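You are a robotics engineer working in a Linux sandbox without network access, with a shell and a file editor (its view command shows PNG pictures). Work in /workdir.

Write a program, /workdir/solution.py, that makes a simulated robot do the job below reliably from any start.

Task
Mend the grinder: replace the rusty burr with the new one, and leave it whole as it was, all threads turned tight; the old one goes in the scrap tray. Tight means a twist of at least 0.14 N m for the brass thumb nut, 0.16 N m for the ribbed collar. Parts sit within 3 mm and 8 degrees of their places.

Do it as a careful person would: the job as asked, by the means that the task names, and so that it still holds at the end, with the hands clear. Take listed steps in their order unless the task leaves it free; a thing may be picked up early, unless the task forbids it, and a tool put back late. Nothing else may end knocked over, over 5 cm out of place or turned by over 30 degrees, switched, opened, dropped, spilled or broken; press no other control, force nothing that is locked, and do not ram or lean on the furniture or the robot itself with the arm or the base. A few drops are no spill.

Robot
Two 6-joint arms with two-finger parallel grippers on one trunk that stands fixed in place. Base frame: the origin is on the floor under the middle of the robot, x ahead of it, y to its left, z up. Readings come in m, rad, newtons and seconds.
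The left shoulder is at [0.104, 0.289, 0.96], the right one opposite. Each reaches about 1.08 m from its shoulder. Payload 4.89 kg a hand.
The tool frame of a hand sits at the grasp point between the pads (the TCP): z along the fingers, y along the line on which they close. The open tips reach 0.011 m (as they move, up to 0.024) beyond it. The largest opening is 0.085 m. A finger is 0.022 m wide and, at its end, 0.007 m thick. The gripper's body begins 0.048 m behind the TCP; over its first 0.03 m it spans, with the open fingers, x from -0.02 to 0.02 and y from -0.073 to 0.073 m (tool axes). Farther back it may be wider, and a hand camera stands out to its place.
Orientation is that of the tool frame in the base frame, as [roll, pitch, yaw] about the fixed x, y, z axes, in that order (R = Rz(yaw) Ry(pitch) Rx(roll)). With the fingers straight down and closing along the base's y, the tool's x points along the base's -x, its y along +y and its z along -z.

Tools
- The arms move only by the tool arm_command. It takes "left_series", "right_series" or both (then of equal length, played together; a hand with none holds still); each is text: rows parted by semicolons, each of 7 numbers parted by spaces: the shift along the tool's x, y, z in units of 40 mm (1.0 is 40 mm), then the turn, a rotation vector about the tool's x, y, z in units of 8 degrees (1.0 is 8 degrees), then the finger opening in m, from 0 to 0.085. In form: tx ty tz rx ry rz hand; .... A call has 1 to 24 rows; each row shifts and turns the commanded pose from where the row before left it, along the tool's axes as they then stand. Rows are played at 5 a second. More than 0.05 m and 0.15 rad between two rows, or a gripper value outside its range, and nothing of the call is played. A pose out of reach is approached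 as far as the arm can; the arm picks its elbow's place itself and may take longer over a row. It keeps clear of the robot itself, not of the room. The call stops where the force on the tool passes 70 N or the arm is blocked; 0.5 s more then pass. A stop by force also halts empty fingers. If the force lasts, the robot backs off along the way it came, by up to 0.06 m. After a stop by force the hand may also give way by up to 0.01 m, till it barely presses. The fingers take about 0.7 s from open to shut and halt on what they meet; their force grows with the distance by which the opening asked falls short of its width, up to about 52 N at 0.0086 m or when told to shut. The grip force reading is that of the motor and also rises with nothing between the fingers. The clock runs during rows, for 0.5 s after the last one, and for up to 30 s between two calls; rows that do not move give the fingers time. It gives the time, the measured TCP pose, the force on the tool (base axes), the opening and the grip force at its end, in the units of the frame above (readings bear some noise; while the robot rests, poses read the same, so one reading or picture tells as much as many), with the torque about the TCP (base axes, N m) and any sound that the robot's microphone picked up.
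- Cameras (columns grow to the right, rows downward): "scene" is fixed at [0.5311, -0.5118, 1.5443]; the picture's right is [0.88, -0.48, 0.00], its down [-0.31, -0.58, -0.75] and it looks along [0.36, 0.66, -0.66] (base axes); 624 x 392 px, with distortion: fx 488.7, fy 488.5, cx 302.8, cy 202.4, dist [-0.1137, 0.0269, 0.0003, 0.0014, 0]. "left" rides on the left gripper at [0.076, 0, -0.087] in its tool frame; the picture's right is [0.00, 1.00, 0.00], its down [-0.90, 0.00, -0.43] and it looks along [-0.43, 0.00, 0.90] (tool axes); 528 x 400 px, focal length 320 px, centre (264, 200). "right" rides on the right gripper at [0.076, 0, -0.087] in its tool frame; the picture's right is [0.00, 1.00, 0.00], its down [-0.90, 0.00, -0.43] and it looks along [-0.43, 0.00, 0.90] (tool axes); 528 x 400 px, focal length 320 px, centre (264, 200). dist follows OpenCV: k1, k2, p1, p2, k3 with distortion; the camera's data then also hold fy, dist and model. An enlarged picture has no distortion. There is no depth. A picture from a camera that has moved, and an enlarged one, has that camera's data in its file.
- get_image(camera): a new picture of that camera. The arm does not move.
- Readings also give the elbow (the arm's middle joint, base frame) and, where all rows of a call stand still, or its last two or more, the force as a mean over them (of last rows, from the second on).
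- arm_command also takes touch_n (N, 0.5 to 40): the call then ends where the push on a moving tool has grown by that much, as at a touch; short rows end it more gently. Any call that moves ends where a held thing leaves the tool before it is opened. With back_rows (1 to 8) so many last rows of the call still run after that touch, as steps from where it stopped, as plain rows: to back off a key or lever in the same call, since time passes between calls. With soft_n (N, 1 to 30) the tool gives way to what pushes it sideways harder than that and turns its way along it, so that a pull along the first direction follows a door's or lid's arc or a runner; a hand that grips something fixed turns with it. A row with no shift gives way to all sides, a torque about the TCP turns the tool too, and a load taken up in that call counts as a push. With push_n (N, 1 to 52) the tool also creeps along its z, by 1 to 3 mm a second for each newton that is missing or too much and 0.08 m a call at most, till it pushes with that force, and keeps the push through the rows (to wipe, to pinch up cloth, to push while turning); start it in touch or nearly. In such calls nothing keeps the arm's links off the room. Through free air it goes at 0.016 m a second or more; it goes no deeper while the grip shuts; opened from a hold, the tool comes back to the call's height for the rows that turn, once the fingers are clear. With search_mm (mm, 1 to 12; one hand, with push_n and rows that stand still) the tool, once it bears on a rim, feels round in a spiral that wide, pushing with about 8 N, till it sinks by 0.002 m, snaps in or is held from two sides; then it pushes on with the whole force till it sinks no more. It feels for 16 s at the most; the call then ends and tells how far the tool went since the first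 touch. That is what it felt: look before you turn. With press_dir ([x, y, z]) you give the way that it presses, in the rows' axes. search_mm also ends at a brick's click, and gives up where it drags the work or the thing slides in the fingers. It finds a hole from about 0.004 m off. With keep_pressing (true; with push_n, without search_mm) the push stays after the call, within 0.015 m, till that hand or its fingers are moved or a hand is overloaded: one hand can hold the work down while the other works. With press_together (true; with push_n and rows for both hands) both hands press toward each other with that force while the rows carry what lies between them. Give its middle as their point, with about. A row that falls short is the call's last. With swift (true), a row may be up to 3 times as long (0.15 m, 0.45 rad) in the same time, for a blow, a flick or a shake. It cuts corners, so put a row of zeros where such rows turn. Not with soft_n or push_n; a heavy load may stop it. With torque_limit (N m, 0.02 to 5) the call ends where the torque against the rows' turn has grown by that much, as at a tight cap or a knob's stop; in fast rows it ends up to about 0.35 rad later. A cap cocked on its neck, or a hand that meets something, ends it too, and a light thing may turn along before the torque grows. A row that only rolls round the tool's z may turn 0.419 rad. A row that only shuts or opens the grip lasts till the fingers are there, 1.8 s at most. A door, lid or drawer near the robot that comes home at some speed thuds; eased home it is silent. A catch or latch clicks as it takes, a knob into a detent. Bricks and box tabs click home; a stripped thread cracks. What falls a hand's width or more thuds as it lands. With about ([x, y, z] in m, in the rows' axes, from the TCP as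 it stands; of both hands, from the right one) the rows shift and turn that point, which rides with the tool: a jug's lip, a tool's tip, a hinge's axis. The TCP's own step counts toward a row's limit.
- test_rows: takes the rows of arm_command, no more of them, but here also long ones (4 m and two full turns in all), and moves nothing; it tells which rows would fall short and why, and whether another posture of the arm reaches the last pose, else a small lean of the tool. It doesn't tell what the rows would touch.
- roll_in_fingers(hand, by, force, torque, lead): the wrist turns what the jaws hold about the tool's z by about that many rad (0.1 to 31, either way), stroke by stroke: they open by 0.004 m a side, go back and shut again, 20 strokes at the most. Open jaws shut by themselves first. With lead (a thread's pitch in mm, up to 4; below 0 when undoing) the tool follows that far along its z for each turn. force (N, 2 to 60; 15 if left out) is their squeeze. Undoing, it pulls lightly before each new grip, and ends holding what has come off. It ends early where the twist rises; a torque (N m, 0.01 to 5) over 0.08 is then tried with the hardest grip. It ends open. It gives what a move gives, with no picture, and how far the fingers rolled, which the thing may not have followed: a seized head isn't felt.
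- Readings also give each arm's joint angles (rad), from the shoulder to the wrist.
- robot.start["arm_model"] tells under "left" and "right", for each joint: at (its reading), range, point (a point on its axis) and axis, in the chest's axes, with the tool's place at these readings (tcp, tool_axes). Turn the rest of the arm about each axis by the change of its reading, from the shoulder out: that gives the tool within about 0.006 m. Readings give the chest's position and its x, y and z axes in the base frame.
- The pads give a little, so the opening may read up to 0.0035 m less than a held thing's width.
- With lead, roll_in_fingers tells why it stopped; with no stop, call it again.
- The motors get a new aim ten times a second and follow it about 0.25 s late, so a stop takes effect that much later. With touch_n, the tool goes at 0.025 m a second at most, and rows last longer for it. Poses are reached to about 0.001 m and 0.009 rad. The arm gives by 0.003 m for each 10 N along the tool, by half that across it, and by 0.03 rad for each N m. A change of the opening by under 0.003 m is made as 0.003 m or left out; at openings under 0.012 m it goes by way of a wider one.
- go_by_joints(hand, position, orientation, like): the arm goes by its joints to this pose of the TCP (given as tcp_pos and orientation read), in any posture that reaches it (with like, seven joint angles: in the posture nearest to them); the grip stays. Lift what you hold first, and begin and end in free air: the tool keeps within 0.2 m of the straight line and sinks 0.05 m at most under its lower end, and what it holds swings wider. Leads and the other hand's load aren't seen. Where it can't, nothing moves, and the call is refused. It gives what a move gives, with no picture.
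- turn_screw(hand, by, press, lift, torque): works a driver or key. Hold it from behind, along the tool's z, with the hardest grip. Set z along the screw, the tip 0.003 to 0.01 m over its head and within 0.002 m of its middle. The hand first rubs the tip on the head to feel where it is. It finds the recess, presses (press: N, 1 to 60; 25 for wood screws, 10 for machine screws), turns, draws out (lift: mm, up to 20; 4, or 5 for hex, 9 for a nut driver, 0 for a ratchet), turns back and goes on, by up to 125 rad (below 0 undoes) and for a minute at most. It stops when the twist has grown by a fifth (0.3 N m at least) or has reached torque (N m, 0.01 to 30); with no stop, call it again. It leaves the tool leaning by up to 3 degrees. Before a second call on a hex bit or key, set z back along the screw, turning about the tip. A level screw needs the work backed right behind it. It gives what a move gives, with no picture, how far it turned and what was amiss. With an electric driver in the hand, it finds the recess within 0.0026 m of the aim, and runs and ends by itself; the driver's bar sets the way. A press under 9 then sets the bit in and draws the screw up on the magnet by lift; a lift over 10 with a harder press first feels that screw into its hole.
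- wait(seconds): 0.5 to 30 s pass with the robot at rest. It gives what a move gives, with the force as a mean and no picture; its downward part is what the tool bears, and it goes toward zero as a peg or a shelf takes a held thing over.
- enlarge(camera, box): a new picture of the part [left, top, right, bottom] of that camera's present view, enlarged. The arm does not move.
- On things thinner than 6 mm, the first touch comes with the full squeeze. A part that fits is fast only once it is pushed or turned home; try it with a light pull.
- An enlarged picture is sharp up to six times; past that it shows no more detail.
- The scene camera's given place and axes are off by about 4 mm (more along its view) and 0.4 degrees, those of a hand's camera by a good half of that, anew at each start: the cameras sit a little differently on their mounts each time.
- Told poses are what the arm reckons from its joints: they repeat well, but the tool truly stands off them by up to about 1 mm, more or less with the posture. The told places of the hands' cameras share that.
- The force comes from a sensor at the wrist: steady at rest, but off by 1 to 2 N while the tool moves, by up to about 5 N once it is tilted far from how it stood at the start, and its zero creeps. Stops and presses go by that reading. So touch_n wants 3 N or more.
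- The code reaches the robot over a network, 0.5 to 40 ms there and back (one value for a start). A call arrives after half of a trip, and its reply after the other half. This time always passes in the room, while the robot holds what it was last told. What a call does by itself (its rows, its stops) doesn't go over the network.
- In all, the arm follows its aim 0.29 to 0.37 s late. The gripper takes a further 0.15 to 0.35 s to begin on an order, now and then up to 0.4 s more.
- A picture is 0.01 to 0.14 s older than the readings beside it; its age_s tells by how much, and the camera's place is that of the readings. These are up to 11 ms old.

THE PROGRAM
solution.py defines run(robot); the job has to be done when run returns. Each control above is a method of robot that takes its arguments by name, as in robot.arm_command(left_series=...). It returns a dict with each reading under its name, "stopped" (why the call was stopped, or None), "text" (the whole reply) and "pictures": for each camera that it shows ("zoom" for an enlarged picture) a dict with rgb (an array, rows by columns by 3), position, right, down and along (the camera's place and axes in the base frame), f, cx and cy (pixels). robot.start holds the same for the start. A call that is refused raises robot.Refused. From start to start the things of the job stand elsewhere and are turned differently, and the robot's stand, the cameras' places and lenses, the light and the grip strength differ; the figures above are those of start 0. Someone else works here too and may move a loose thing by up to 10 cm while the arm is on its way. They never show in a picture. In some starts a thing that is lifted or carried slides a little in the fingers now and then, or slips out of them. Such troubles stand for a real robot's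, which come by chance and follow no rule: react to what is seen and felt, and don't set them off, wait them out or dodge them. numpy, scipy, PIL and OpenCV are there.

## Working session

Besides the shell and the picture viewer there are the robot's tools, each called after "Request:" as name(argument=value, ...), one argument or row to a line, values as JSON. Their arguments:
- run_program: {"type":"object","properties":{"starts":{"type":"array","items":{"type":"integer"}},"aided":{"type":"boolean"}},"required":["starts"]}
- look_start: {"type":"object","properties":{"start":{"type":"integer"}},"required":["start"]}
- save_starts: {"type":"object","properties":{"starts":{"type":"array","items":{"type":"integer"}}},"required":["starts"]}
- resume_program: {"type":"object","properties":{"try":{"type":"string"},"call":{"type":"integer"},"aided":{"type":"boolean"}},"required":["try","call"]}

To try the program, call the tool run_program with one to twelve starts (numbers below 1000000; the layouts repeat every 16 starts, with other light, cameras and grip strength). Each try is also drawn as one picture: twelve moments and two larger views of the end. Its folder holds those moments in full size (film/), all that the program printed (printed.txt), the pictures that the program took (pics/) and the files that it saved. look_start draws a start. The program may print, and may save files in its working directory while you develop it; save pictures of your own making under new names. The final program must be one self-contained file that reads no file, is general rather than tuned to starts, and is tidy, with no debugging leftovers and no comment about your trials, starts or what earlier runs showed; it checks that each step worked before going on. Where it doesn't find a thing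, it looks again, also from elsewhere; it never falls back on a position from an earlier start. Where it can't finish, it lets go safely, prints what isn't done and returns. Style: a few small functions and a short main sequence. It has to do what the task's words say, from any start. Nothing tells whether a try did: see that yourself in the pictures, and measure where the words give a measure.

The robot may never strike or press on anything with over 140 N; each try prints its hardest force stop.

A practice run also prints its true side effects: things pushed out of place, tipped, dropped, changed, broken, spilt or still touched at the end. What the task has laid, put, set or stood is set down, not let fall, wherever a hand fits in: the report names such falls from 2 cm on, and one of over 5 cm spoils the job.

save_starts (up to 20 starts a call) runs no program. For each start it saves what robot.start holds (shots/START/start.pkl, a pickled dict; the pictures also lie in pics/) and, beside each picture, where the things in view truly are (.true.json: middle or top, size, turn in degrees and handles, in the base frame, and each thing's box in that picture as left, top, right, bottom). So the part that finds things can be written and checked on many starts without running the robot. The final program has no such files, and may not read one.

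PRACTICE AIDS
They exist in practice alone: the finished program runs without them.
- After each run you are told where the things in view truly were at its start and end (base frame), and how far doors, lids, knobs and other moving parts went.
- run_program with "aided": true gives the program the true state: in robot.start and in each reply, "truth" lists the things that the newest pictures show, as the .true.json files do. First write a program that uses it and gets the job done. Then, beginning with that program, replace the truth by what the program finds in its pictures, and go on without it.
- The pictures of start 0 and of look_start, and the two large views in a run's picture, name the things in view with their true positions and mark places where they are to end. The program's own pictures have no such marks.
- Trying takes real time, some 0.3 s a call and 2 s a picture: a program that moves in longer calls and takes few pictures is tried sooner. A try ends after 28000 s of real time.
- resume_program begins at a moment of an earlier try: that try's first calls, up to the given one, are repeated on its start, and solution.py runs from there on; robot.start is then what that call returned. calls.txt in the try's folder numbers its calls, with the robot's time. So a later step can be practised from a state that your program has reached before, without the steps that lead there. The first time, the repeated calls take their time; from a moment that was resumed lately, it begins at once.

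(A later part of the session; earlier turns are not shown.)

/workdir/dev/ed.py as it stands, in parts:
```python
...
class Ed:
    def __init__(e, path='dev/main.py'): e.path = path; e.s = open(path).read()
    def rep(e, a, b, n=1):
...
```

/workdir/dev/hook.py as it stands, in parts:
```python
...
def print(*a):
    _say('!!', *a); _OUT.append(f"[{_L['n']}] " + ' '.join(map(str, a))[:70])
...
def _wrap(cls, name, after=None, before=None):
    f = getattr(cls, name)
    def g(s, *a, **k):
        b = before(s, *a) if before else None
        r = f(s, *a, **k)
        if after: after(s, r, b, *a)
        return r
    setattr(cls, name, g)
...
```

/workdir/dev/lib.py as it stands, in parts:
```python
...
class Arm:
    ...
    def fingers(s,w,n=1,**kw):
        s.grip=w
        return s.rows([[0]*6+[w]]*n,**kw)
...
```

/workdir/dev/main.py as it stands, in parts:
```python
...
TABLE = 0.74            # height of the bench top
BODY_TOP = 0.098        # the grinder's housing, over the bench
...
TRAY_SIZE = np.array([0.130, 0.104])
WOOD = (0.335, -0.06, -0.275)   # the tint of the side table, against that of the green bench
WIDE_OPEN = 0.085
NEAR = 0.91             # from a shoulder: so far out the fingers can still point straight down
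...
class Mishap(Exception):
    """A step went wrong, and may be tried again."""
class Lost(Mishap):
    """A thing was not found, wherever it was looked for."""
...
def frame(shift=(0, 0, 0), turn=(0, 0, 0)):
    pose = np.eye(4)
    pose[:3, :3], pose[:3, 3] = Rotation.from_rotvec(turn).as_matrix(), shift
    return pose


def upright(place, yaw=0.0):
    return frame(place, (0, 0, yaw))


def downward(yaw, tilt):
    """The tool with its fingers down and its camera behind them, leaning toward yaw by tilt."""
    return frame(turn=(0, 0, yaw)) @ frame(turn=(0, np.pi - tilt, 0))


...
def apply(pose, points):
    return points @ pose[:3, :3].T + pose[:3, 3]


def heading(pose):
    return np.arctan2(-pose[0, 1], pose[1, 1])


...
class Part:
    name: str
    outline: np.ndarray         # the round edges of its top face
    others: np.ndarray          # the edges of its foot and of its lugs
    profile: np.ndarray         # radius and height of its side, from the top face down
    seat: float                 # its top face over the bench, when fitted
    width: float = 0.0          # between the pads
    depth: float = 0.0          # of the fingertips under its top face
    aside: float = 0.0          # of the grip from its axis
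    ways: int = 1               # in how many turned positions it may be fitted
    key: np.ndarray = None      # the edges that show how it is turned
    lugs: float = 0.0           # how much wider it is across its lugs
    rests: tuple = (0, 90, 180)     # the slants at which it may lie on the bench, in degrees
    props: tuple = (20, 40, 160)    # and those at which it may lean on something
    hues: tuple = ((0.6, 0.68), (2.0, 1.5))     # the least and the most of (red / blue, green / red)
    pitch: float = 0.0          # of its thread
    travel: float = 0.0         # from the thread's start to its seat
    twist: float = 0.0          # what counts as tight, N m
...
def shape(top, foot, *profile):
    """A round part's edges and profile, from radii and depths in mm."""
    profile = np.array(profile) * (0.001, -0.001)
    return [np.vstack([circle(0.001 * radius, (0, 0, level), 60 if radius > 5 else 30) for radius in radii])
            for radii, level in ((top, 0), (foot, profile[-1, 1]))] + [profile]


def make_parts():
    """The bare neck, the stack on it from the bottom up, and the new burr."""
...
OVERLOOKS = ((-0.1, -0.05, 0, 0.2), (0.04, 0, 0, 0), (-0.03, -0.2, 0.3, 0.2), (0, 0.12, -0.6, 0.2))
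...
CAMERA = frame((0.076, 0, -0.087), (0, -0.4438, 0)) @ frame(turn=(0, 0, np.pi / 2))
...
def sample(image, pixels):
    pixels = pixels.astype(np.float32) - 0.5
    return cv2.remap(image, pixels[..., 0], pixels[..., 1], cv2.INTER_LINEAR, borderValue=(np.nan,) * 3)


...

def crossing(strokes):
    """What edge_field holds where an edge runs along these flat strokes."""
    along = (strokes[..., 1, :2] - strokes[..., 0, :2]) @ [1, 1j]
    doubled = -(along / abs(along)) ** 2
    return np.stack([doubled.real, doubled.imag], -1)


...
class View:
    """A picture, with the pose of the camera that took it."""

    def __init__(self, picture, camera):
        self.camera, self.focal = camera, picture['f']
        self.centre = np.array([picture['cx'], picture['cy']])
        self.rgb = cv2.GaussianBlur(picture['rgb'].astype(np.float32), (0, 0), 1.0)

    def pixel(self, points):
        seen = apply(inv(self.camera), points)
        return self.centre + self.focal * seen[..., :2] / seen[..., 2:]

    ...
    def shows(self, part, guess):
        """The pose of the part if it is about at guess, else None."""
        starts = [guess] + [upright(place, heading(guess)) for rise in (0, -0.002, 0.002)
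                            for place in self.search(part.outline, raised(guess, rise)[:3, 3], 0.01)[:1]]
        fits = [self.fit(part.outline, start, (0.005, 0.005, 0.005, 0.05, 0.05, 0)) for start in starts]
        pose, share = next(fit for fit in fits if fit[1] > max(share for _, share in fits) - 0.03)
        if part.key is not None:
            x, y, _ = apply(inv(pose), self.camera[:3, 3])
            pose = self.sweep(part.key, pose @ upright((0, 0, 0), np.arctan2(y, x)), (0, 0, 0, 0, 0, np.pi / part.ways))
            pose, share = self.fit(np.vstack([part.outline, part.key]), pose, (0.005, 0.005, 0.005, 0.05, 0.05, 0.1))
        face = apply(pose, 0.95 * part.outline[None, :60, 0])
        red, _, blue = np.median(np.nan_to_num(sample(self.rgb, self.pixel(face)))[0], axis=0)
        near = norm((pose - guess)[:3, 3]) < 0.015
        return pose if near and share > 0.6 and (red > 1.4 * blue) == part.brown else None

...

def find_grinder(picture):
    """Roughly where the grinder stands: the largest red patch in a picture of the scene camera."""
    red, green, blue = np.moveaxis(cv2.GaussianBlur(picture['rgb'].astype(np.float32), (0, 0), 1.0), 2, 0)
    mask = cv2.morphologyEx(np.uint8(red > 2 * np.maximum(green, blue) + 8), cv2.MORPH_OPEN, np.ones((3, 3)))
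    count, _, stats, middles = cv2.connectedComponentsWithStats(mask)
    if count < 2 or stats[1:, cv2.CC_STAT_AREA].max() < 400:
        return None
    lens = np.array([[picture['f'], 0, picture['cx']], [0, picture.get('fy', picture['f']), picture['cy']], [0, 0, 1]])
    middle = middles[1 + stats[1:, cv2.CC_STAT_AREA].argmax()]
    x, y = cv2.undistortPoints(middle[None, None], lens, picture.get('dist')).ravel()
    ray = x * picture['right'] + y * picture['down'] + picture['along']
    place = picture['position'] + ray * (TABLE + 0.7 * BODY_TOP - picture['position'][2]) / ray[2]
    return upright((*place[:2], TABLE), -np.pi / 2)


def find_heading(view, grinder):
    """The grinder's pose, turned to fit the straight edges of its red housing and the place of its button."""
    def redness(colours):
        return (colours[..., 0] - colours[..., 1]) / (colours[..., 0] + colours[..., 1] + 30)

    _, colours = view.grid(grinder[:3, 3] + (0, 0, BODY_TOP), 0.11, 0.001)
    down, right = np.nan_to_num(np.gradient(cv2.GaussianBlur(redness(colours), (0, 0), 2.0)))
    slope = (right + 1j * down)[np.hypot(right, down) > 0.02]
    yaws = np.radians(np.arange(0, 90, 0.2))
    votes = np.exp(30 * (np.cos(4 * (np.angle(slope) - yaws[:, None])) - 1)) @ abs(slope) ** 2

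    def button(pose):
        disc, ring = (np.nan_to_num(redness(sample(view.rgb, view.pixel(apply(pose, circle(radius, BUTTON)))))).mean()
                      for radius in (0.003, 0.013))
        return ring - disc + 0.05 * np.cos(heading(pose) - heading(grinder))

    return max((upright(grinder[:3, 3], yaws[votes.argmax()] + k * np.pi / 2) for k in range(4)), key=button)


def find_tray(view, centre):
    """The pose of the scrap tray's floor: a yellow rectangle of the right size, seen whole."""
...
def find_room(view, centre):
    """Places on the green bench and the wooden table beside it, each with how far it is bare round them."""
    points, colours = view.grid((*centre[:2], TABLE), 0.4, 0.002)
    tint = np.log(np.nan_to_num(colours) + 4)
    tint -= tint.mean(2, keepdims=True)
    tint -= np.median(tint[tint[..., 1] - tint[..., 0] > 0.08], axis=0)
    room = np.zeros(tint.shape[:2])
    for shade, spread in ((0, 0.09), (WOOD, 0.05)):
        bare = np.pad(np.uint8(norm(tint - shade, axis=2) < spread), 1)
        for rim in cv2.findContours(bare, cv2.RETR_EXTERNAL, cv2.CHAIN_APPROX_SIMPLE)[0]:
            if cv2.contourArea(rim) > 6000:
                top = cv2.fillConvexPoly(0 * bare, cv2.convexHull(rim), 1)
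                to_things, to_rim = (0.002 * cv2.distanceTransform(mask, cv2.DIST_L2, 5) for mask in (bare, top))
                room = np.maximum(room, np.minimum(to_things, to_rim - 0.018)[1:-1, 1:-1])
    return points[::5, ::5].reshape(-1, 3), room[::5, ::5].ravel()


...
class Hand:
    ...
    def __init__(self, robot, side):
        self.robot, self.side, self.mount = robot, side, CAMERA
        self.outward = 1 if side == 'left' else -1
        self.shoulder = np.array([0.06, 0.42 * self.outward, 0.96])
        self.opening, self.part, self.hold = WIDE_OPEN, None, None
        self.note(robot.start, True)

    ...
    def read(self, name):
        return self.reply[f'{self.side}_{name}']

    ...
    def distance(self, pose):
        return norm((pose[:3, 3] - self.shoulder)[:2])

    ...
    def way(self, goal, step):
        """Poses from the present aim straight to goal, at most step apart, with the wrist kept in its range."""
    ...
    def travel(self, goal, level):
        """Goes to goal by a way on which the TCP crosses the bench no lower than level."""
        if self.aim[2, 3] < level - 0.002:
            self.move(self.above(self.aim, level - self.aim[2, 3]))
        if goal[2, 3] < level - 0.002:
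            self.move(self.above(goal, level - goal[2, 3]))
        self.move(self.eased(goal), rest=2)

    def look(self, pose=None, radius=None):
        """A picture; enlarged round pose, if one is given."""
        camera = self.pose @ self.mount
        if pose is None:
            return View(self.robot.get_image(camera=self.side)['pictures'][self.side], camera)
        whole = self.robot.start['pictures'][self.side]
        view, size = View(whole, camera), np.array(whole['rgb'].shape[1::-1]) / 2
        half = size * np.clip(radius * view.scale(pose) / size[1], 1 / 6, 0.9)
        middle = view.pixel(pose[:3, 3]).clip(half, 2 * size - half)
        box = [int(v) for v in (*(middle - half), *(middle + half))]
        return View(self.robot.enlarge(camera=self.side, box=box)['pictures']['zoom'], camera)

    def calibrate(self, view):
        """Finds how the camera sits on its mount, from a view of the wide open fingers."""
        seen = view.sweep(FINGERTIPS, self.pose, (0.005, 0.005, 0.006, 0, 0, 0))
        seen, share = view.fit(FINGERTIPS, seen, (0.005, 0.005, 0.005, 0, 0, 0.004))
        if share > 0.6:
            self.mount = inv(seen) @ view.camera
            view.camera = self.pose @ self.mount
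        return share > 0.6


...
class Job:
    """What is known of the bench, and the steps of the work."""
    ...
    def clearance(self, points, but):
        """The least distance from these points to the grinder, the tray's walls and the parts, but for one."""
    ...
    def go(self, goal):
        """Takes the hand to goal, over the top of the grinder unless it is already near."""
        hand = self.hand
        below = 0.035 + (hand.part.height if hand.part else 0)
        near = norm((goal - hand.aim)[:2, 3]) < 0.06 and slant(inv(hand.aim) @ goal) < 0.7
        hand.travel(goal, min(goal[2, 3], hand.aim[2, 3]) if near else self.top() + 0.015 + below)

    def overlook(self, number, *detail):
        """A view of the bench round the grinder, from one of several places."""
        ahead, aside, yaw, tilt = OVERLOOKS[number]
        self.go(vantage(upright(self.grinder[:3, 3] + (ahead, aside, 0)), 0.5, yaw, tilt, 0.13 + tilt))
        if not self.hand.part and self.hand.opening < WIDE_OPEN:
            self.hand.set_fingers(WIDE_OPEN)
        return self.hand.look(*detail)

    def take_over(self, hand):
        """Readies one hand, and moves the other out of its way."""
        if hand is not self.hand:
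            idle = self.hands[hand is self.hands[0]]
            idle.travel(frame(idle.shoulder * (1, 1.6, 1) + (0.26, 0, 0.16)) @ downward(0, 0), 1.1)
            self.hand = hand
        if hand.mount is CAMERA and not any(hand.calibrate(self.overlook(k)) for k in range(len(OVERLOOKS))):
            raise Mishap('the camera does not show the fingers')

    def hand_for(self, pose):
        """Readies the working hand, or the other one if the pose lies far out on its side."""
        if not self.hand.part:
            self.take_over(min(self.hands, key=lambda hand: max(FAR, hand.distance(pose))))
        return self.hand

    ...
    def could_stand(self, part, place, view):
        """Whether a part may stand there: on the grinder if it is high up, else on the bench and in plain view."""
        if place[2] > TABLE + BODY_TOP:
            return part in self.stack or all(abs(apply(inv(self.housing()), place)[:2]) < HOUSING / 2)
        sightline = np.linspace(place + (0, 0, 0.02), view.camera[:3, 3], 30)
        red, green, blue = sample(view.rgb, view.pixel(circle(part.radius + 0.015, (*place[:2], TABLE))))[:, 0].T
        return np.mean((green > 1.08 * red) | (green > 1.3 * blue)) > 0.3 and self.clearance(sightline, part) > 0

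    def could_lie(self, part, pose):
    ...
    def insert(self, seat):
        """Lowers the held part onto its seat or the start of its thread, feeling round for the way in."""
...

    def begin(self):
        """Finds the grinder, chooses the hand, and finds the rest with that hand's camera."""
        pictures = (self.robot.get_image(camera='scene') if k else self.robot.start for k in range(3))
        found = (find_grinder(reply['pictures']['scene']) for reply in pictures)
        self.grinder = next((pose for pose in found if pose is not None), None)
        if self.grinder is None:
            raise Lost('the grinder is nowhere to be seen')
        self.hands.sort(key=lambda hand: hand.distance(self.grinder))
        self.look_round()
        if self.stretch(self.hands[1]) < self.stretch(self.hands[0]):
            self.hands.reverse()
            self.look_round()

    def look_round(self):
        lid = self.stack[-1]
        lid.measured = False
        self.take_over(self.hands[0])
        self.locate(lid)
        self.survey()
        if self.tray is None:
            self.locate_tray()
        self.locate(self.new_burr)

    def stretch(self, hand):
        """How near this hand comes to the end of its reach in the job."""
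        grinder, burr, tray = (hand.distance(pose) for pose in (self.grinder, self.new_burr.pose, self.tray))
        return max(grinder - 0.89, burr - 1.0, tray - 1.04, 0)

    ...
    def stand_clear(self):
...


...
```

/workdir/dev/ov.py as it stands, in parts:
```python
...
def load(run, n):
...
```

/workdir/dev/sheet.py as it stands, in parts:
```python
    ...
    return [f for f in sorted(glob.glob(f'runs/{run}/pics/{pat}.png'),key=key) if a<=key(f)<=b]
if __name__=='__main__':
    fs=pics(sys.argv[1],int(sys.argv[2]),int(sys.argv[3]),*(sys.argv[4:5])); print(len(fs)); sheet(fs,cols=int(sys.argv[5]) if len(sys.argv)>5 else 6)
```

```bash
cd /workdir; cat runs/053_start6410/pics/000_scene.json | tr -d ' \n' | cut -c1-500; echo; cat > dev/starts.py <<'E'
import glob,json,numpy as np,cv2
from PIL import Image
def picture(f):
    d=json.load(open(f[:-4]+'.json')); p={k:(np.array(v,float) if isinstance(v,list) else v) for k,v in d.items()}
    p['rgb']=np.array(Image.open(f).convert('RGB')); return p
def truth():
    T={}
    for f in glob.glob('shots/*/pics/000_scene.true.json'):
        d=json.load(open(f)); d=d if isinstance(d,list) else d.get('things',d)
        for t in d:
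            if t['name']=='coffee grinder': T[int(f.split('/')[1])%16]=np.array(t['centre'][:2])
    return T
def starts():
    seen={}
    for f in sorted(glob.glob('runs/*/pics/000_scene.png')+glob.glob('shots/*/pics/000_scene.png')):
        seen.setdefault(int(f.split('/')[1].split('start')[-1]),f)
    return seen
E
python3 - <<'E'
import sys; sys.path.insert(0,'dev')
from starts import *
T=truth(); S=starts(); print(len(T),len(S))
for cam in ('scene','left','right'):
    rows=[]
    for s,f in S.items():
        p=picture(f.replace('scene',cam))
        red, green, blue = np.moveaxis(cv2.GaussianBlur(p['rgb'].astype(np.float32), (0, 0), 1.0), 2, 0)
        mask = cv2.morphologyEx(np.uint8(red > 2 * np.maximum(green, blue) + 8), cv2.MORPH_OPEN, np.ones((3, 3)))
        count, _, stats, middles = cv2.connectedComponentsWithStats(mask)
        lens = np.array([[p['f'], 0, p['cx']], [0, p.get('fy', p['f']), p['cy']], [0, 0, 1]])
        good,bad=(0,0),(0,0)
        for st,m in zip(stats[1:],middles[1:]):
            x,y=cv2.undistortPoints(m[None,None],lens,p.get('dist')).ravel(); ray=x*p['right']+y*p['down']+p['along']
            d=(0.74+0.07-p['position'][2])/ray[2]; pl=p['position']+ray*d; A=st[4]*(d/p['f'])**2*1e4; e=np.linalg.norm(pl[:2]-T[s%16])
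            if e<0.11: good=max(good,(A,e))
            else: bad=max(bad,(A,*pl[:2]))
        rows.append((s,good,bad))
    print(cam,'least good',[(s,round(g[0])) for s,g,b in sorted(rows,key=lambda r:r[1])[:6]],'median',np.median([r[1][0] for r in rows]).round(),'n>30',sum(r[1][0]>30 for r in rows),'max err',max(r[1][1] for r in rows if r[1][0]>30).round(3))
    print('   most bad',[(s,np.round(b,2).tolist()) for s,g,b in sorted(rows,key=lambda r:r[2])[-4:]])
P=np.array([picture(f)['position'] for f in S.values()]); print(P.min(0),P.max(0))
E
```

```text
{"position":[0.1397,-0.917,2.1246],"right":[0.802,-0.5973,0.0],"down":[-0.4398,-0.5906,-0.6766],"along":[0.4041,0.5426,-0.7364],"f":488.7,"cx":302.8,"cy":202.4,"fy":488.5,"dist":[-0.1137,0.0269,0.0003,0.0014,0],"model":"radial","age_s":0.094}

16 190
scene least good [(6402, 21), (6410, 36), (20010, 60), (500026, 82), (18, 83), (500073, 83)] median 129.0 n>30 189 max err 0.089
   most bad [(58, [42.57, -0.18, -0.6]), (115, [71.56, -0.38, -0.72]), (6402, [80.21, 0.8, -0.13]), (6403, [210.65, -0.34, -0.81])]
left least good [(8, 15), (500040, 16), (6415, 26), (500015, 30), (55, 35), (777773, 36)] median 90.0 n>30 186 max err 0.051
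   most bad [(500010, [7.04, 0.96, -0.02]), (500001, [7.96, 1.05, 0.09]), (42, [8.4, 0.97, -0.01]), (20006, [13.2, 1.2, 0.11])]
right least good [(41, 0), (500000, 3), (777773, 7), (125, 7), (1, 8), (6414, 8)] median 61.0 n>30 140 max err 0.069
   most bad [(500079, [7.7, 1.02, 0.08]), (47, [8.37, 1.02, 0.07]), (135, [8.47, 0.99, 0.1]), (47318, [10.68, 0.94, 0.04])]
[-0.0937 -1.3473  1.0739] [0.842  1.1917 2.1246]
```

```bash
cd /workdir; python3 - <<'E'
s=open('dev/main.py').read()
a=s.index('def find_grinder('); b=s.index('def find_heading(')
s=s[:a]+'''def find_grinder(picture):
    """Roughly where the grinder stands: the largest red patch ahead of the robot, if that is large enough."""
    red, green, blue = np.moveaxis(cv2.GaussianBlur(picture['rgb'].astype(np.float32), (0, 0), 1.0), 2, 0)
    mask = cv2.morphologyEx(np.uint8(red > 2 * np.maximum(green, blue) + 8), cv2.MORPH_OPEN, np.ones((3, 3)))
    _, _, stats, middles = cv2.connectedComponentsWithStats(mask)
    lens = np.array([[picture['f'], 0, picture['cx']], [0, picture.get('fy', picture['f']), picture['cy']], [0, 0, 1]])
    for patch in 1 + np.argsort(-stats[1:, cv2.CC_STAT_AREA]):
        x, y = cv2.undistortPoints(middles[None, None, patch], lens, picture.get('dist')).ravel()
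        ray = x * picture['right'] + y * picture['down'] + picture['along']
        depth = (TABLE + 0.7 * BODY_TOP - picture['position'][2]) / ray[2]
        x, y, _ = picture['position'] + ray * depth
        if depth * np.sqrt(stats[patch, cv2.CC_STAT_AREA]) > 0.05 * picture['f'] and 0.4 < x < 1.15 and abs(y) < 0.8:
            return upright((x, y, TABLE), -np.pi / 2)
    return None


'''+s[b:]
a=s.index('    def begin(self):'); b=s.index('    def look_round(self):')
s=s[:a]+'''    def glimpses(self):
        """Pictures from all cameras: those of the start, and then more as each hand ranges over its side."""
        yield from (self.robot.start['pictures'][camera] for camera in ('left', 'right', 'scene'))
        for yaw, side in itertools.product((-0.4, 0.4), (1, -1)):
            self.take_over(next(hand for hand in self.hands if hand.outward == side), calibrated=False)
            self.go(frame(self.hand.shoulder + (0.45, 0.4 * yaw * side, 0.25)) @ downward(yaw * side, 0.6))
            yield from (self.robot.get_image(camera=name)['pictures'][name] for name in (self.hand.side, 'scene'))

    def begin(self):
        """Finds the grinder, chooses the hand, and finds the rest with that hand's camera."""
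        missed = Lost('the grinder is nowhere to be seen')
        for self.grinder in (guess for guess in map(find_grinder, self.glimpses()) if guess is not None):
            try:
                self.hands.sort(key=lambda hand: hand.distance(self.grinder))
                self.look_round()
                if self.stretch(self.hands[1]) < self.stretch(self.hands[0]):
                    self.hands.reverse()
                    self.look_round()
                return
            except Lost as lost:
                missed = lost
        raise missed

'''+s[b:]
old=s[s.index('    def take_over(self, hand):'):s.index('    def hand_for(')]
new='''    def change_to(self, hand):
        """Goes on with this hand, and moves the other out of its way."""
        if hand is not self.hand:
            idle = self.hands[hand is self.hands[0]]
            idle.travel(frame(idle.shoulder * (1, 1.6, 1) + (0.26, 0, 0.16)) @ downward(0, 0), 1.1)
            self.hand = hand

    def take_over(self, hand):
        """Readies a hand and its camera for work at the grinder."""
        self.change_to(hand)
        if hand.mount is CAMERA and not any(hand.calibrate(self.overlook(k)) for k in range(len(OVERLOOKS))):
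            raise Mishap('the camera does not show the fingers')

'''
s=s.replace(old,new)
old=s[s.index('        for yaw, side in itertools.product((-0.4'):s.index('    def begin(self):')]
new='''        for hand, turn in itertools.product(self.hands, (-0.4, 0.4)):
            self.change_to(hand)
            self.go(frame(hand.shoulder + (0.45, 0.4 * turn, 0.25)) @ downward(turn, 0.6))
            yield from (self.robot.get_image(camera=camera)['pictures'][camera] for camera in (hand.side, 'scene'))

'''
s=s.replace(old,new)
open('dev/main.py','w').write(s)
E
awk 'length>120' dev/main.py; cat > dev/startcheck.py <<'E'
import sys; sys.path.insert(0,'dev')
from starts import *
import main as M, pickle, collections
T=truth(); S=starts(); errs=collections.defaultdict(list); first=collections.Counter()
for s,f in S.items():
    got=None
    for cam in ('left','right','scene'):
        g=M.find_grinder(picture(f.replace('scene',cam)))
        if g is not None:
            errs[cam].append((round(float(np.linalg.norm(g[:2,3]-T[s%16])),3),s)); got=got or cam
    first[got]+=1
print(first)
for c,e in errs.items(): print(c,len(e),sorted(e)[-4:])
E
python3 dev/startcheck.py
```

```text
Counter({'left': 188, 'right': 2})
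left 188 [(0.046, 500041), (0.049, 777773), (0.051, 500045), (0.053, 6415)]
right 154 [(0.066, 500024), (0.067, 23), (0.068, 500007), (0.07, 500015)]
scene 190 [(0.076, 500053), (0.081, 500067), (0.085, 500044), (0.131, 6402)]
```

```bash
cd /workdir; sed -i 's/@ downward(turn, 0.6))/@ downward(turn, 0))/' dev/main.py; cat dev/main.py > solution.py; cat >> solution.py <<'E'


_find, _n = find_grinder, [0]
def find_grinder(picture):
    _n[0] += 1; g = _find(picture)
    print(_n[0], None if g is None else g[:2, 3].round(2), end='; ')
    return upright((0.7, 0.55, TABLE), -np.pi / 2) if _n[0] == 1 else g if _n[0] >= 10 else None
def run(robot):
    job = Job(robot)
    try: job.begin()
    finally: print(job.hand.side, job.grinder[:2, 3].round(4), np.degrees(heading(job.grinder)).round(1), job.new_burr.pose, job.tray is not None)
    job.stand_clear()
E
cat > dev/colourcheck.py <<'E'
import sys; sys.path.insert(0,'dev')
from starts import *
import main as M, pickle, collections
from multiprocessing import Pool
T=truth(); S=starts()
def one(item):
    s,f=item; out=[]
    for cam in ('left','right'):
        p=picture(f.replace('scene',cam)); C=np.eye(4); C[:3,:3]=np.array([p['right'],p['down'],p['along']]).T; C[:3,3]=p['position']
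        v=M.View(p,C); centre=np.array([*T[s%16],M.TABLE])
        r,g,b=np.moveaxis(v.rgb,2,0); green=(g>1.08*r)&(g>1.03*b)&(g>40)
        if green.sum()<5000: continue
        col=np.median(v.rgb[green],axis=0)
        pl,room=M.find_room(v,centre); wood=pl[:,1]>0
        tray=M.find_tray(v,centre)
        yl=(g>1.5*b+5)&(r>g)&(r<1.7*g)&(g>2.0*b)
        out.append((s,cam,col,green.sum(),(room>0.03).sum(),tray is not None,v.rgb.mean()))
    return out
if __name__=='__main__':
    R=sum(Pool(4).map(one,list(S.items())),[]); pickle.dump(R,open('dev/colour.pkl','wb'))
    for cam in ('left','right'):
        Q=[r for r in R if r[1]==cam]; print(cam,len(Q))
        for name,k in (('g/r',lambda r:r[2][1]/r[2][0]),('g/b',lambda r:r[2][1]/r[2][2]),('green',lambda r:r[2][1]),('room',lambda r:r[4])):
            q=sorted(Q,key=k); print('  ',name,[(r[0],round(float(k(r)),2)) for r in q[:4]],'..',round(float(k(q[len(q)//2])),2),'..',[(r[0],round(float(k(r)),2)) for r in q[-3:]])
E
timeout 550 python3 dev/colourcheck.py 2>&1 | grep -v Warn | tail -12
```

```text
left 190
   g/r [(500057, 1.1), (500072, 1.12), (6, 1.13), (3211, 1.14)] .. 1.21 .. [(103, 1.3), (3201, 1.32), (44, 1.35)]
   g/b [(53, 1.13), (44, 1.14), (3200, 1.14), (500051, 1.15)] .. 1.22 .. [(500057, 1.3), (3214, 1.3), (500065, 1.31)]
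   green [(500039, 78.12), (6406, 78.89), (500072, 79.19), (135, 80.27)] .. 105.97 .. [(500012, 148.18), (57, 153.37), (140, 154.54)]
   room [(25, 427.0), (500057, 451.0), (500010, 489.0), (20015, 496.0)] .. 901.0 .. [(6401, 1239.0), (109, 1250.0), (40, 1258.0)]
right 190
   g/r [(47318, 1.09), (500046, 1.1), (47, 1.13), (14, 1.13)] .. 1.21 .. [(500033, 1.31), (500039, 1.33), (59, 1.42)]
   g/b [(3208, 1.13), (59, 1.14), (500039, 1.14), (500070, 1.14)] .. 1.23 .. [(47, 1.31), (500030, 1.31), (47318, 1.34)]
   green [(500077, 80.12), (500019, 87.56), (123, 89.38), (133, 90.2)] .. 114.43 .. [(500033, 146.52), (91231, 148.14), (500022, 150.92)]
   room [(3209, 250.0), (58937, 268.0), (47, 270.0), (3212, 277.0)] .. 602.0 .. [(61, 1284.0), (45, 1306.0), (6413, 1310.0)]
```

Request:
run_program(
  starts=[6410,6402],
  aided=true,
)

```text
start 6410: the program ran to its end; ended at 59 s after 55 calls; force stops 0; side effects: none; picture: runs/058_start6410/film.png
truly, at the start (base frame, m): coffee grinder middle [0.707, 0.072, 0.808], turned -38.0 degrees; new burr middle [0.887, -0.045, 0.755], turned -64.0 degrees; bean hopper middle [0.71, 0.076, 0.899], turned -38.0 degrees; hopper lid middle [0.71, 0.076, 0.941], turned -38.0 degrees; ribbed collar middle [0.71, 0.076, 0.857], turned -38.0 degrees; scrap top [0.84, -0.15, 0.744], turned -90.0 degrees
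truly, at the end (base frame, m): coffee grinder middle [0.707, 0.072, 0.808], turned -38.0 degrees; new burr middle [0.887, -0.045, 0.755], turned -64.0 degrees; bean hopper middle [0.71, 0.076, 0.899], turned -38.0 degrees; hopper lid middle [0.71, 0.076, 0.941], turned -38.0 degrees; ribbed collar middle [0.71, 0.076, 0.857], turned -38.0 degrees; scrap top [0.84, -0.15, 0.744], turned -90.0 degrees
truly, parts that move: spares box lid flap turns from 90 (shut) to 0 (open) degrees: 0 at the start, 0 to 0 on the way, 0 at the end
1 [0.69 0.08]; 2 [0.69 0.07]; 3 [0.68 0.05]; 4 [0.69 0.09]; 5 [0.69 0.06]; 6 None; 7 [0.69 0.05]; 8 None; 9 [0.69 0.05]; 10 [0.7  0.04]; left [0.7101 0.0762] -37.8 [[-0.44046494 -0.89776981  0.          0.88668192]
 [ 0.89776981 -0.44046494  0.         -0.04568797]
 [ 0.          0.          1.          0.77005267]
 [ 0.          0.          0.          1.        ]] True

start 6402: the program ran to its end; ended at 57 s after 56 calls; force stops 0; side effects: none; picture: runs/058_start6402/film.png
truly, at the start (base frame, m): coffee grinder middle [0.798, 0.004, 0.808], turned -94.0 degrees; new burr middle [0.957, -0.079, 0.755], turned 21.0 degrees; bean hopper middle [0.803, 0.004, 0.899], turned -94.0 degrees; hopper lid middle [0.803, 0.004, 0.941], turned -94.0 degrees; ribbed collar middle [0.803, 0.004, 0.857], turned -94.0 degrees; scrap top [0.94, -0.2, 0.744], turned -90.0 degrees
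truly, at the end (base frame, m): coffee grinder middle [0.798, 0.004, 0.808], turned -94.0 degrees; new burr middle [0.957, -0.079, 0.755], turned 21.0 degrees; bean hopper middle [0.803, 0.004, 0.899], turned -94.0 degrees; hopper lid middle [0.803, 0.004, 0.941], turned -94.0 degrees; ribbed collar middle [0.803, 0.004, 0.857], turned -94.0 degrees; scrap top [0.94, -0.2, 0.744], turned -90.0 degrees
truly, parts that move: spares box lid flap turns from 90 (shut) to 0 (open) degrees: 0 at the start, 0 to 0 on the way, 0 at the end
1 [0.77 0.02]; 2 [ 0.78 -0.  ]; 3 [ 0.8  -0.13]; 4 [0.78 0.02]; 5 [ 0.8  -0.13]; 6 None; 7 [ 0.8  -0.13]; 8 None; 9 [ 0.8  -0.13]; 10 [ 0.79 -0.01]; right [0.8029 0.0037] -93.8 [[-0.93122467  0.36444564  0.          0.95652467]
 [-0.36444564 -0.93122467 -0.         -0.07924705]
 [-0.          0.          1.          0.77043276]
 [ 0.          0.          0.          1.        ]] True
```

```bash
cd /workdir; cp dev/main.py dev/main_058.py; python3 - <<'E'
s=open('dev/main.py').read()
old="tint -= np.median(tint[tint[..., 1] - tint[..., 0] > 0.08], axis=0)"
new="tint -= np.median(tint[tint[..., 1] > tint[..., 0].clip(0.07)], axis=0)"
assert s.count(old)==1; s=s.replace(old,new)
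old="""        return np.mean((green > 1.08 * red) | (green > 1.3 * blue)) > 0.3 and self.clearance(sightline, part) > 0
"""
new="""        on_bench = np.mean((green ** 2 > 1.25 * red * blue) | (green > 1.3 * blue)) > 0.3
        return on_bench and self.clearance(sightline, part) > 0
"""
assert s.count(old)==1; s=s.replace(old,new)
open('dev/main.py','w').write(s)
E
cp dev/main.py solution.py
cat > dev/castcheck.py <<'E'
import sys,warnings; sys.path.insert(0,'dev'); warnings.simplefilter('ignore')
from starts import *
import main as M, main_058 as O, pickle, collections
from multiprocessing import Pool
T=truth()
CASTS=[(1.21,1.22,105),(1.04,1.38,105),(1.45,1.08,105),(1.12,1.14,105),(1.32,1.32,105),(1.06,1.34,65),(1.4,1.1,65),(1.06,1.34,175),(1.4,1.1,175)]
def one(run):
    s=int(run.split('start')[1])
    fs=sorted(glob.glob(run+'/pics/*_left.png')+glob.glob(run+'/pics/*_right.png'),key=lambda x:int(x.split('/')[-1][:3]))
    f=[x for x in fs if 45<=int(x.split('/')[-1][:3])<=135][-1]
    p=picture(f); C=np.eye(4); C[:3,:3]=np.array([p['right'],p['down'],p['along']]).T; C[:3,3]=p['position']
    raw=p['rgb'].astype(float); r,g,b=np.moveaxis(raw,2,0); col=np.median(raw[(g*g>1.3*r*b)&(g>r)&(g>40)],axis=0)
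    centre=np.array([*T[s%16],M.TABLE]); out=[]; ref=None
    for gr,gb,G in CASTS:
        p['rgb']=np.clip(raw*np.array([G/gr,G,G/gb])/col,0,255); v=M.View(p,C)
        n,o=((m.find_room(v,centre)[1]>0.03).sum() for m in (M,O))
        h=np.degrees(M.heading(M.find_heading(v,M.upright(centre,-np.pi/2)))); ref=ref or (n,h)
        out.append((n/ref[0],o/ref[0],M.find_tray(v,centre) is not None,abs((h-ref[1]+180)%360-180),M.find_grinder(p) is not None))
    return out
if __name__=='__main__':
    R=np.array(Pool(4).map(one,[r for r in sorted(glob.glob('runs/048_*')+glob.glob('runs/052_*'))]),float)
    for c,r in zip(CASTS,R.transpose(1,0,2)): print(c,'room new %.2f..%.2f old %.2f..%.2f'%(r[:,0].min(),r[:,0].max(),r[:,1].min(),r[:,1].max()),'tray',int(r[:,2].sum()),'of',len(r),'heading %.1f'%r[:,3].max(),'grinder',int(r[:,4].sum()))
    Q=pickle.load(open('dev/colour.pkl','rb')); q=sorted(r[2][1]**2/r[2][0]/r[2][2] for r in Q); print(np.round(q[:3],2),np.round(q[-3:],2))
E
timeout 550 python3 dev/castcheck.py
```

```text
(1.21, 1.22, 105) room new 1.00..1.00 old 0.96..1.00 tray 24 of 24 heading 0.0 grinder 24
(1.04, 1.38, 105) room new 0.96..1.03 old 0.00..0.89 tray 24 of 24 heading 0.0 grinder 24
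(1.45, 1.08, 105) room new 0.96..1.08 old 0.74..1.12 tray 24 of 24 heading 0.2 grinder 24
(1.12, 1.14, 105) room new 0.92..1.01 old 0.93..1.02 tray 24 of 24 heading 0.0 grinder 24
(1.32, 1.32, 105) room new 0.99..1.09 old 0.98..1.03 tray 24 of 24 heading 0.2 grinder 24
(1.06, 1.34, 65) room new 0.98..1.18 old 0.00..1.01 tray 24 of 24 heading 0.2 grinder 24
(1.4, 1.1, 65) room new 0.95..1.17 old 0.93..1.21 tray 24 of 24 heading 0.2 grinder 24
(1.06, 1.34, 175) room new 0.61..0.99 old 0.00..0.95 tray 24 of 24 heading 0.2 grinder 24
(1.4, 1.1, 175) room new 0.78..1.00 old 0.74..1.00 tray 24 of 24 heading 0.2 grinder 24
[1.37 1.39 1.4 ] [1.59 1.61 1.63]
```

```bash
cd /workdir; sed -n 1,14p dev/ovt.py | cut -c1-160; cat > dev/browncheck.py <<'E'
import sys,warnings,os; sys.path.insert(0,'dev'); warnings.simplefilter('ignore')
from starts import *
import main as M, pickle, collections
P={p.name:p for p in M.make_parts()}
C={(r[0],r[1]):r[2][0]/r[2][2] for r in pickle.load(open('dev/colour.pkl','rb'))}
R=collections.defaultdict(list)
for run in sorted(glob.glob('runs/0[2-5]*')):
    if not os.path.exists(run+'/views.pkl') or int(run[5:8])<26: continue
    V=pickle.load(open(run+'/views.pkl','rb')); s=int(run.split('start')[1])
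    fs=[f for f in sorted(glob.glob(run+'/pics/*.png'),key=lambda x:int(x.split('/')[-1].split('_')[0])) if '/000_' not in f and 'scene' not in f]
    if len(fs)!=len(V): continue
    sides={f.split('_')[-1][:-4] for f in fs}-{'zoom'}
    if len(sides)!=1: continue
    cast=C[(s,sides.pop())]
    for v,f in zip(V,fs):
        for name,guess,fit,share,ok in v.get('shows',[]):
            if share>0.6 and v['by']=='inspect':
                view=M.View(dict(rgb=np.array(Image.open(f).convert('RGB')),f=v['f'],cx=v['c'][0],cy=v['c'][1]),v['camera'])
                face=M.apply(fit,0.95*P[name].outline[None,:60,0]); r,g,b=np.median(np.nan_to_num(M.sample(view.rgb,view.pixel(face)))[0],axis=0)
                R[name].append((r/b,r/b/cast,s,ok,cast))
for n,r in R.items():
    r=np.array(r); print(n,len(r),'rejected',int((r[:,3]==0).sum()),'r/b',np.percentile(r[:,0],[0,2,50,98,100]).round(2),'over cast',np.percentile(r[:,1],[0,2,50,98,100]).round(2))
print('casts in runs',r[:,4].min().round(2),r[:,4].max().round(2),'all',np.percentile(list(C.values()),[0,1,5,50,95,99,100]).round(2))
E
timeout 550 python3 dev/browncheck.py
```

```text
"""overlay tumbled fits: python3 dev/ovt.py run call ..."""
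import sys; sys.path.insert(0, 'dev')
from main import *
from ov import load, draw
from PIL import Image
parts = {p.name: p for p in make_parts()}; ims = []; run = None
for a in sys.argv[1:]:
    if '_' in a: run = a; continue
    view, rgb, v = load(run, int(a)); rgb = rgb.copy()
    if 'tumbled' in v and v['tumbled'][3] is not None:
        name, guess, spread, pose = v['tumbled']; draw(rgb, view, parts[name].silhouette(apply(inv(pose), view.camera[:3, 3])), pose)
    else:
        for name, guess, fit, share, ok in v.get('shows', [])[-1:]: draw(rgb, view, parts[name].outline, fit, (0, 255, 0) if ok else (255, 0, 0))
    rgb = cv2.resize(rgb, (480, 364), interpolation=cv2.INTER_AREA); cv2.putText(rgb, a, (5, 20), 0, 0.6, (255, 255, 0), 2); ims.append(rgb)
lid 308 rejected 20 r/b [0.97 1.   1.12 2.65 3.25] over cast [1.03 1.06 1.11 2.8  3.44]
new burr 221 rejected 3 r/b [0.96 0.99 1.09 1.22 1.24] over cast [0.92 0.96 1.1  1.16 1.18]
hopper 253 rejected 4 r/b [1.55 1.59 1.76 1.98 2.04] over cast [1.59 1.66 1.75 1.87 1.98]
collar 255 rejected 2 r/b [0.98 0.99 1.12 1.29 1.38] over cast [1.04 1.05 1.12 1.23 1.28]
ring burr 247 rejected 2 r/b [0.97 1.   1.12 1.36 1.38] over cast [0.94 1.02 1.1  1.32 1.42]
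thumb nut 259 rejected 4 r/b [2.53 3.67 5.13 7.31 8.69] over cast [2.48 3.63 5.19 6.72 7.75]
rusty burr 158 rejected 4 r/b [2.11 2.22 2.56 3.23 3.37] over cast [2.2  2.3  2.59 3.05 3.12]
neck 43 rejected 0 r/b [1.   1.02 1.12 1.24 1.26] over cast [1.02 1.02 1.13 1.18 1.19]
casts in runs 0.91 1.12 all [0.8  0.88 0.92 1.02 1.1  1.15 1.22]
```

```bash
cd /workdir; grep -n "calibrate\|View(" dev/main.py; python3 - <<'E'
s=open('dev/main.py').read()
def rep(old,new):
    global s
    assert s.count(old)==1,old; s=s.replace(old,new)
rep("""WOOD = (0.335, -0.06, -0.275)   # the tint of the side table, against that of the green bench
""","""GREEN = (-0.06, 0.125, -0.065)  # the tint of the bench, in white light
WOOD = (0.335, -0.06, -0.275)   # the tint of the side table, against that of the bench
""")
rep('''def crossing(strokes):''','''def tints(colours):
    """The colours with their brightness taken out, and the tint of the green bench among them."""
    tint = np.log(np.nan_to_num(colours) + 4)
    tint -= tint.mean(2, keepdims=True)
    green = tint[tint[..., 1] > tint[..., 0].clip(0.07)]
    return tint, np.median(green, axis=0) if len(green) else np.array(GREEN)


def crossing(strokes):''')
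rep("""    tint = np.log(np.nan_to_num(colours) + 4)
    tint -= tint.mean(2, keepdims=True)
    tint -= np.median(tint[tint[..., 1] > tint[..., 0].clip(0.07)], axis=0)
    room = np.zeros(tint.shape[:2])
    for shade, spread in ((0, 0.09), (WOOD, 0.05)):
""","""    tint, bench = tints(colours)
    room = np.zeros(tint.shape[:2])
    for shade, spread in ((bench, 0.09), (bench + WOOD, 0.05)):
""")
rep("""    def __init__(self, picture, camera):
""","""    def __init__(self, picture, camera, gains=1):
""")
rep("cv2.GaussianBlur(picture['rgb'].astype(np.float32), (0, 0), 1.0)\n\n    def pixel","cv2.GaussianBlur((picture['rgb'] * gains).astype(np.float32), (0, 0), 1.0)\n\n    def pixel")
rep("self.robot, self.side, self.mount = robot, side, CAMERA","self.robot, self.side, self.mount, self.gains = robot, side, CAMERA, 1")
rep("['pictures'][self.side], camera)","['pictures'][self.side], camera, self.gains)")
rep("['pictures']['zoom'], camera)","['pictures']['zoom'], camera, self.gains)")
rep('''"""Finds how the camera sits on its mount, from a view of the wide open fingers."""''','''"""Finds how the camera sits on its mount and its colour cast, from a view of the wide open fingers."""''')
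rep("""            self.mount = inv(seen) @ view.camera
            view.camera = self.pose @ self.mount
""","""            self.mount, self.gains = inv(seen) @ view.camera, np.exp(GREEN - tints(view.rgb)[1])
""")
rep("(red > 1.4 * blue) == part.brown","(red > 1.5 * blue) == part.brown")
open('dev/main.py','w').write(s)
E
awk 'length>120' dev/main.py; timeout 500 python3 dev/castcheck.py | cut -c1-60 | head -9; python3 - <<'E'
import pickle,numpy as np
Q=pickle.load(open('/workdir/dev/colour.pkl','rb'))
Q=[r for r in Q if (r[1]=='right')==(r[0]%16==2)]
q=sorted(Q,key=lambda r:r[2][0]/r[2][2]); f=lambda r:(r[0],r[0]%16,round(float(r[2][0]/r[2][2]),2),int(r[2][1]))
print([f(r) for r in q[:6]],[f(r) for r in q[-6:]])
E
cat dev/main.py dev/hook.py > solution.py; cat >> solution.py <<'E'
_wrap(Hand, 'calibrate', lambda s, r, b, v: _OUT.append('gains ' + str(s.gains)))
E
```

```text
611:            return View(self.robot.get_image(camera=self.side)['pictures'][self.side], camera)
613:        view, size = View(whole, camera), np.array(whole['rgb'].shape[1::-1]) / 2
617:        return View(self.robot.enlarge(camera=self.side, box=box)['pictures']['zoom'], camera)
619:    def calibrate(self, view):
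741:        if hand.mount is CAMERA and not any(hand.calibrate(self.overlook(k)) for k in range(len(OVERLOOKS))):
(1.21, 1.22, 105) room new 1.00..1.00 old 0.96..1.00 tray 24
(1.04, 1.38, 105) room new 0.96..1.03 old 0.00..0.89 tray 24
(1.45, 1.08, 105) room new 0.96..1.08 old 0.74..1.12 tray 24
(1.12, 1.14, 105) room new 0.92..1.01 old 0.93..1.02 tray 24
(1.32, 1.32, 105) room new 0.99..1.09 old 0.98..1.03 tray 24
(1.06, 1.34, 65) room new 0.98..1.18 old 0.00..1.01 tray 24 
(1.4, 1.1, 65) room new 0.95..1.17 old 0.93..1.21 tray 24 of
(1.06, 1.34, 175) room new 0.61..0.99 old 0.00..0.95 tray 24
(1.4, 1.1, 175) room new 0.78..1.00 old 0.74..1.00 tray 24 o
[(44, 12, 0.84, 130), (3201, 1, 0.88, 103), (103, 7, 0.89, 102), (3200, 0, 0.9, 110), (53, 5, 0.91, 89), (500051, 3, 0.91, 98)] [(6, 6, 1.12, 85), (500072, 8, 1.13, 79), (3214, 14, 1.14, 137), (3202, 2, 1.14, 118), (500065, 1, 1.14, 147), (500057, 9, 1.18, 121)]
```

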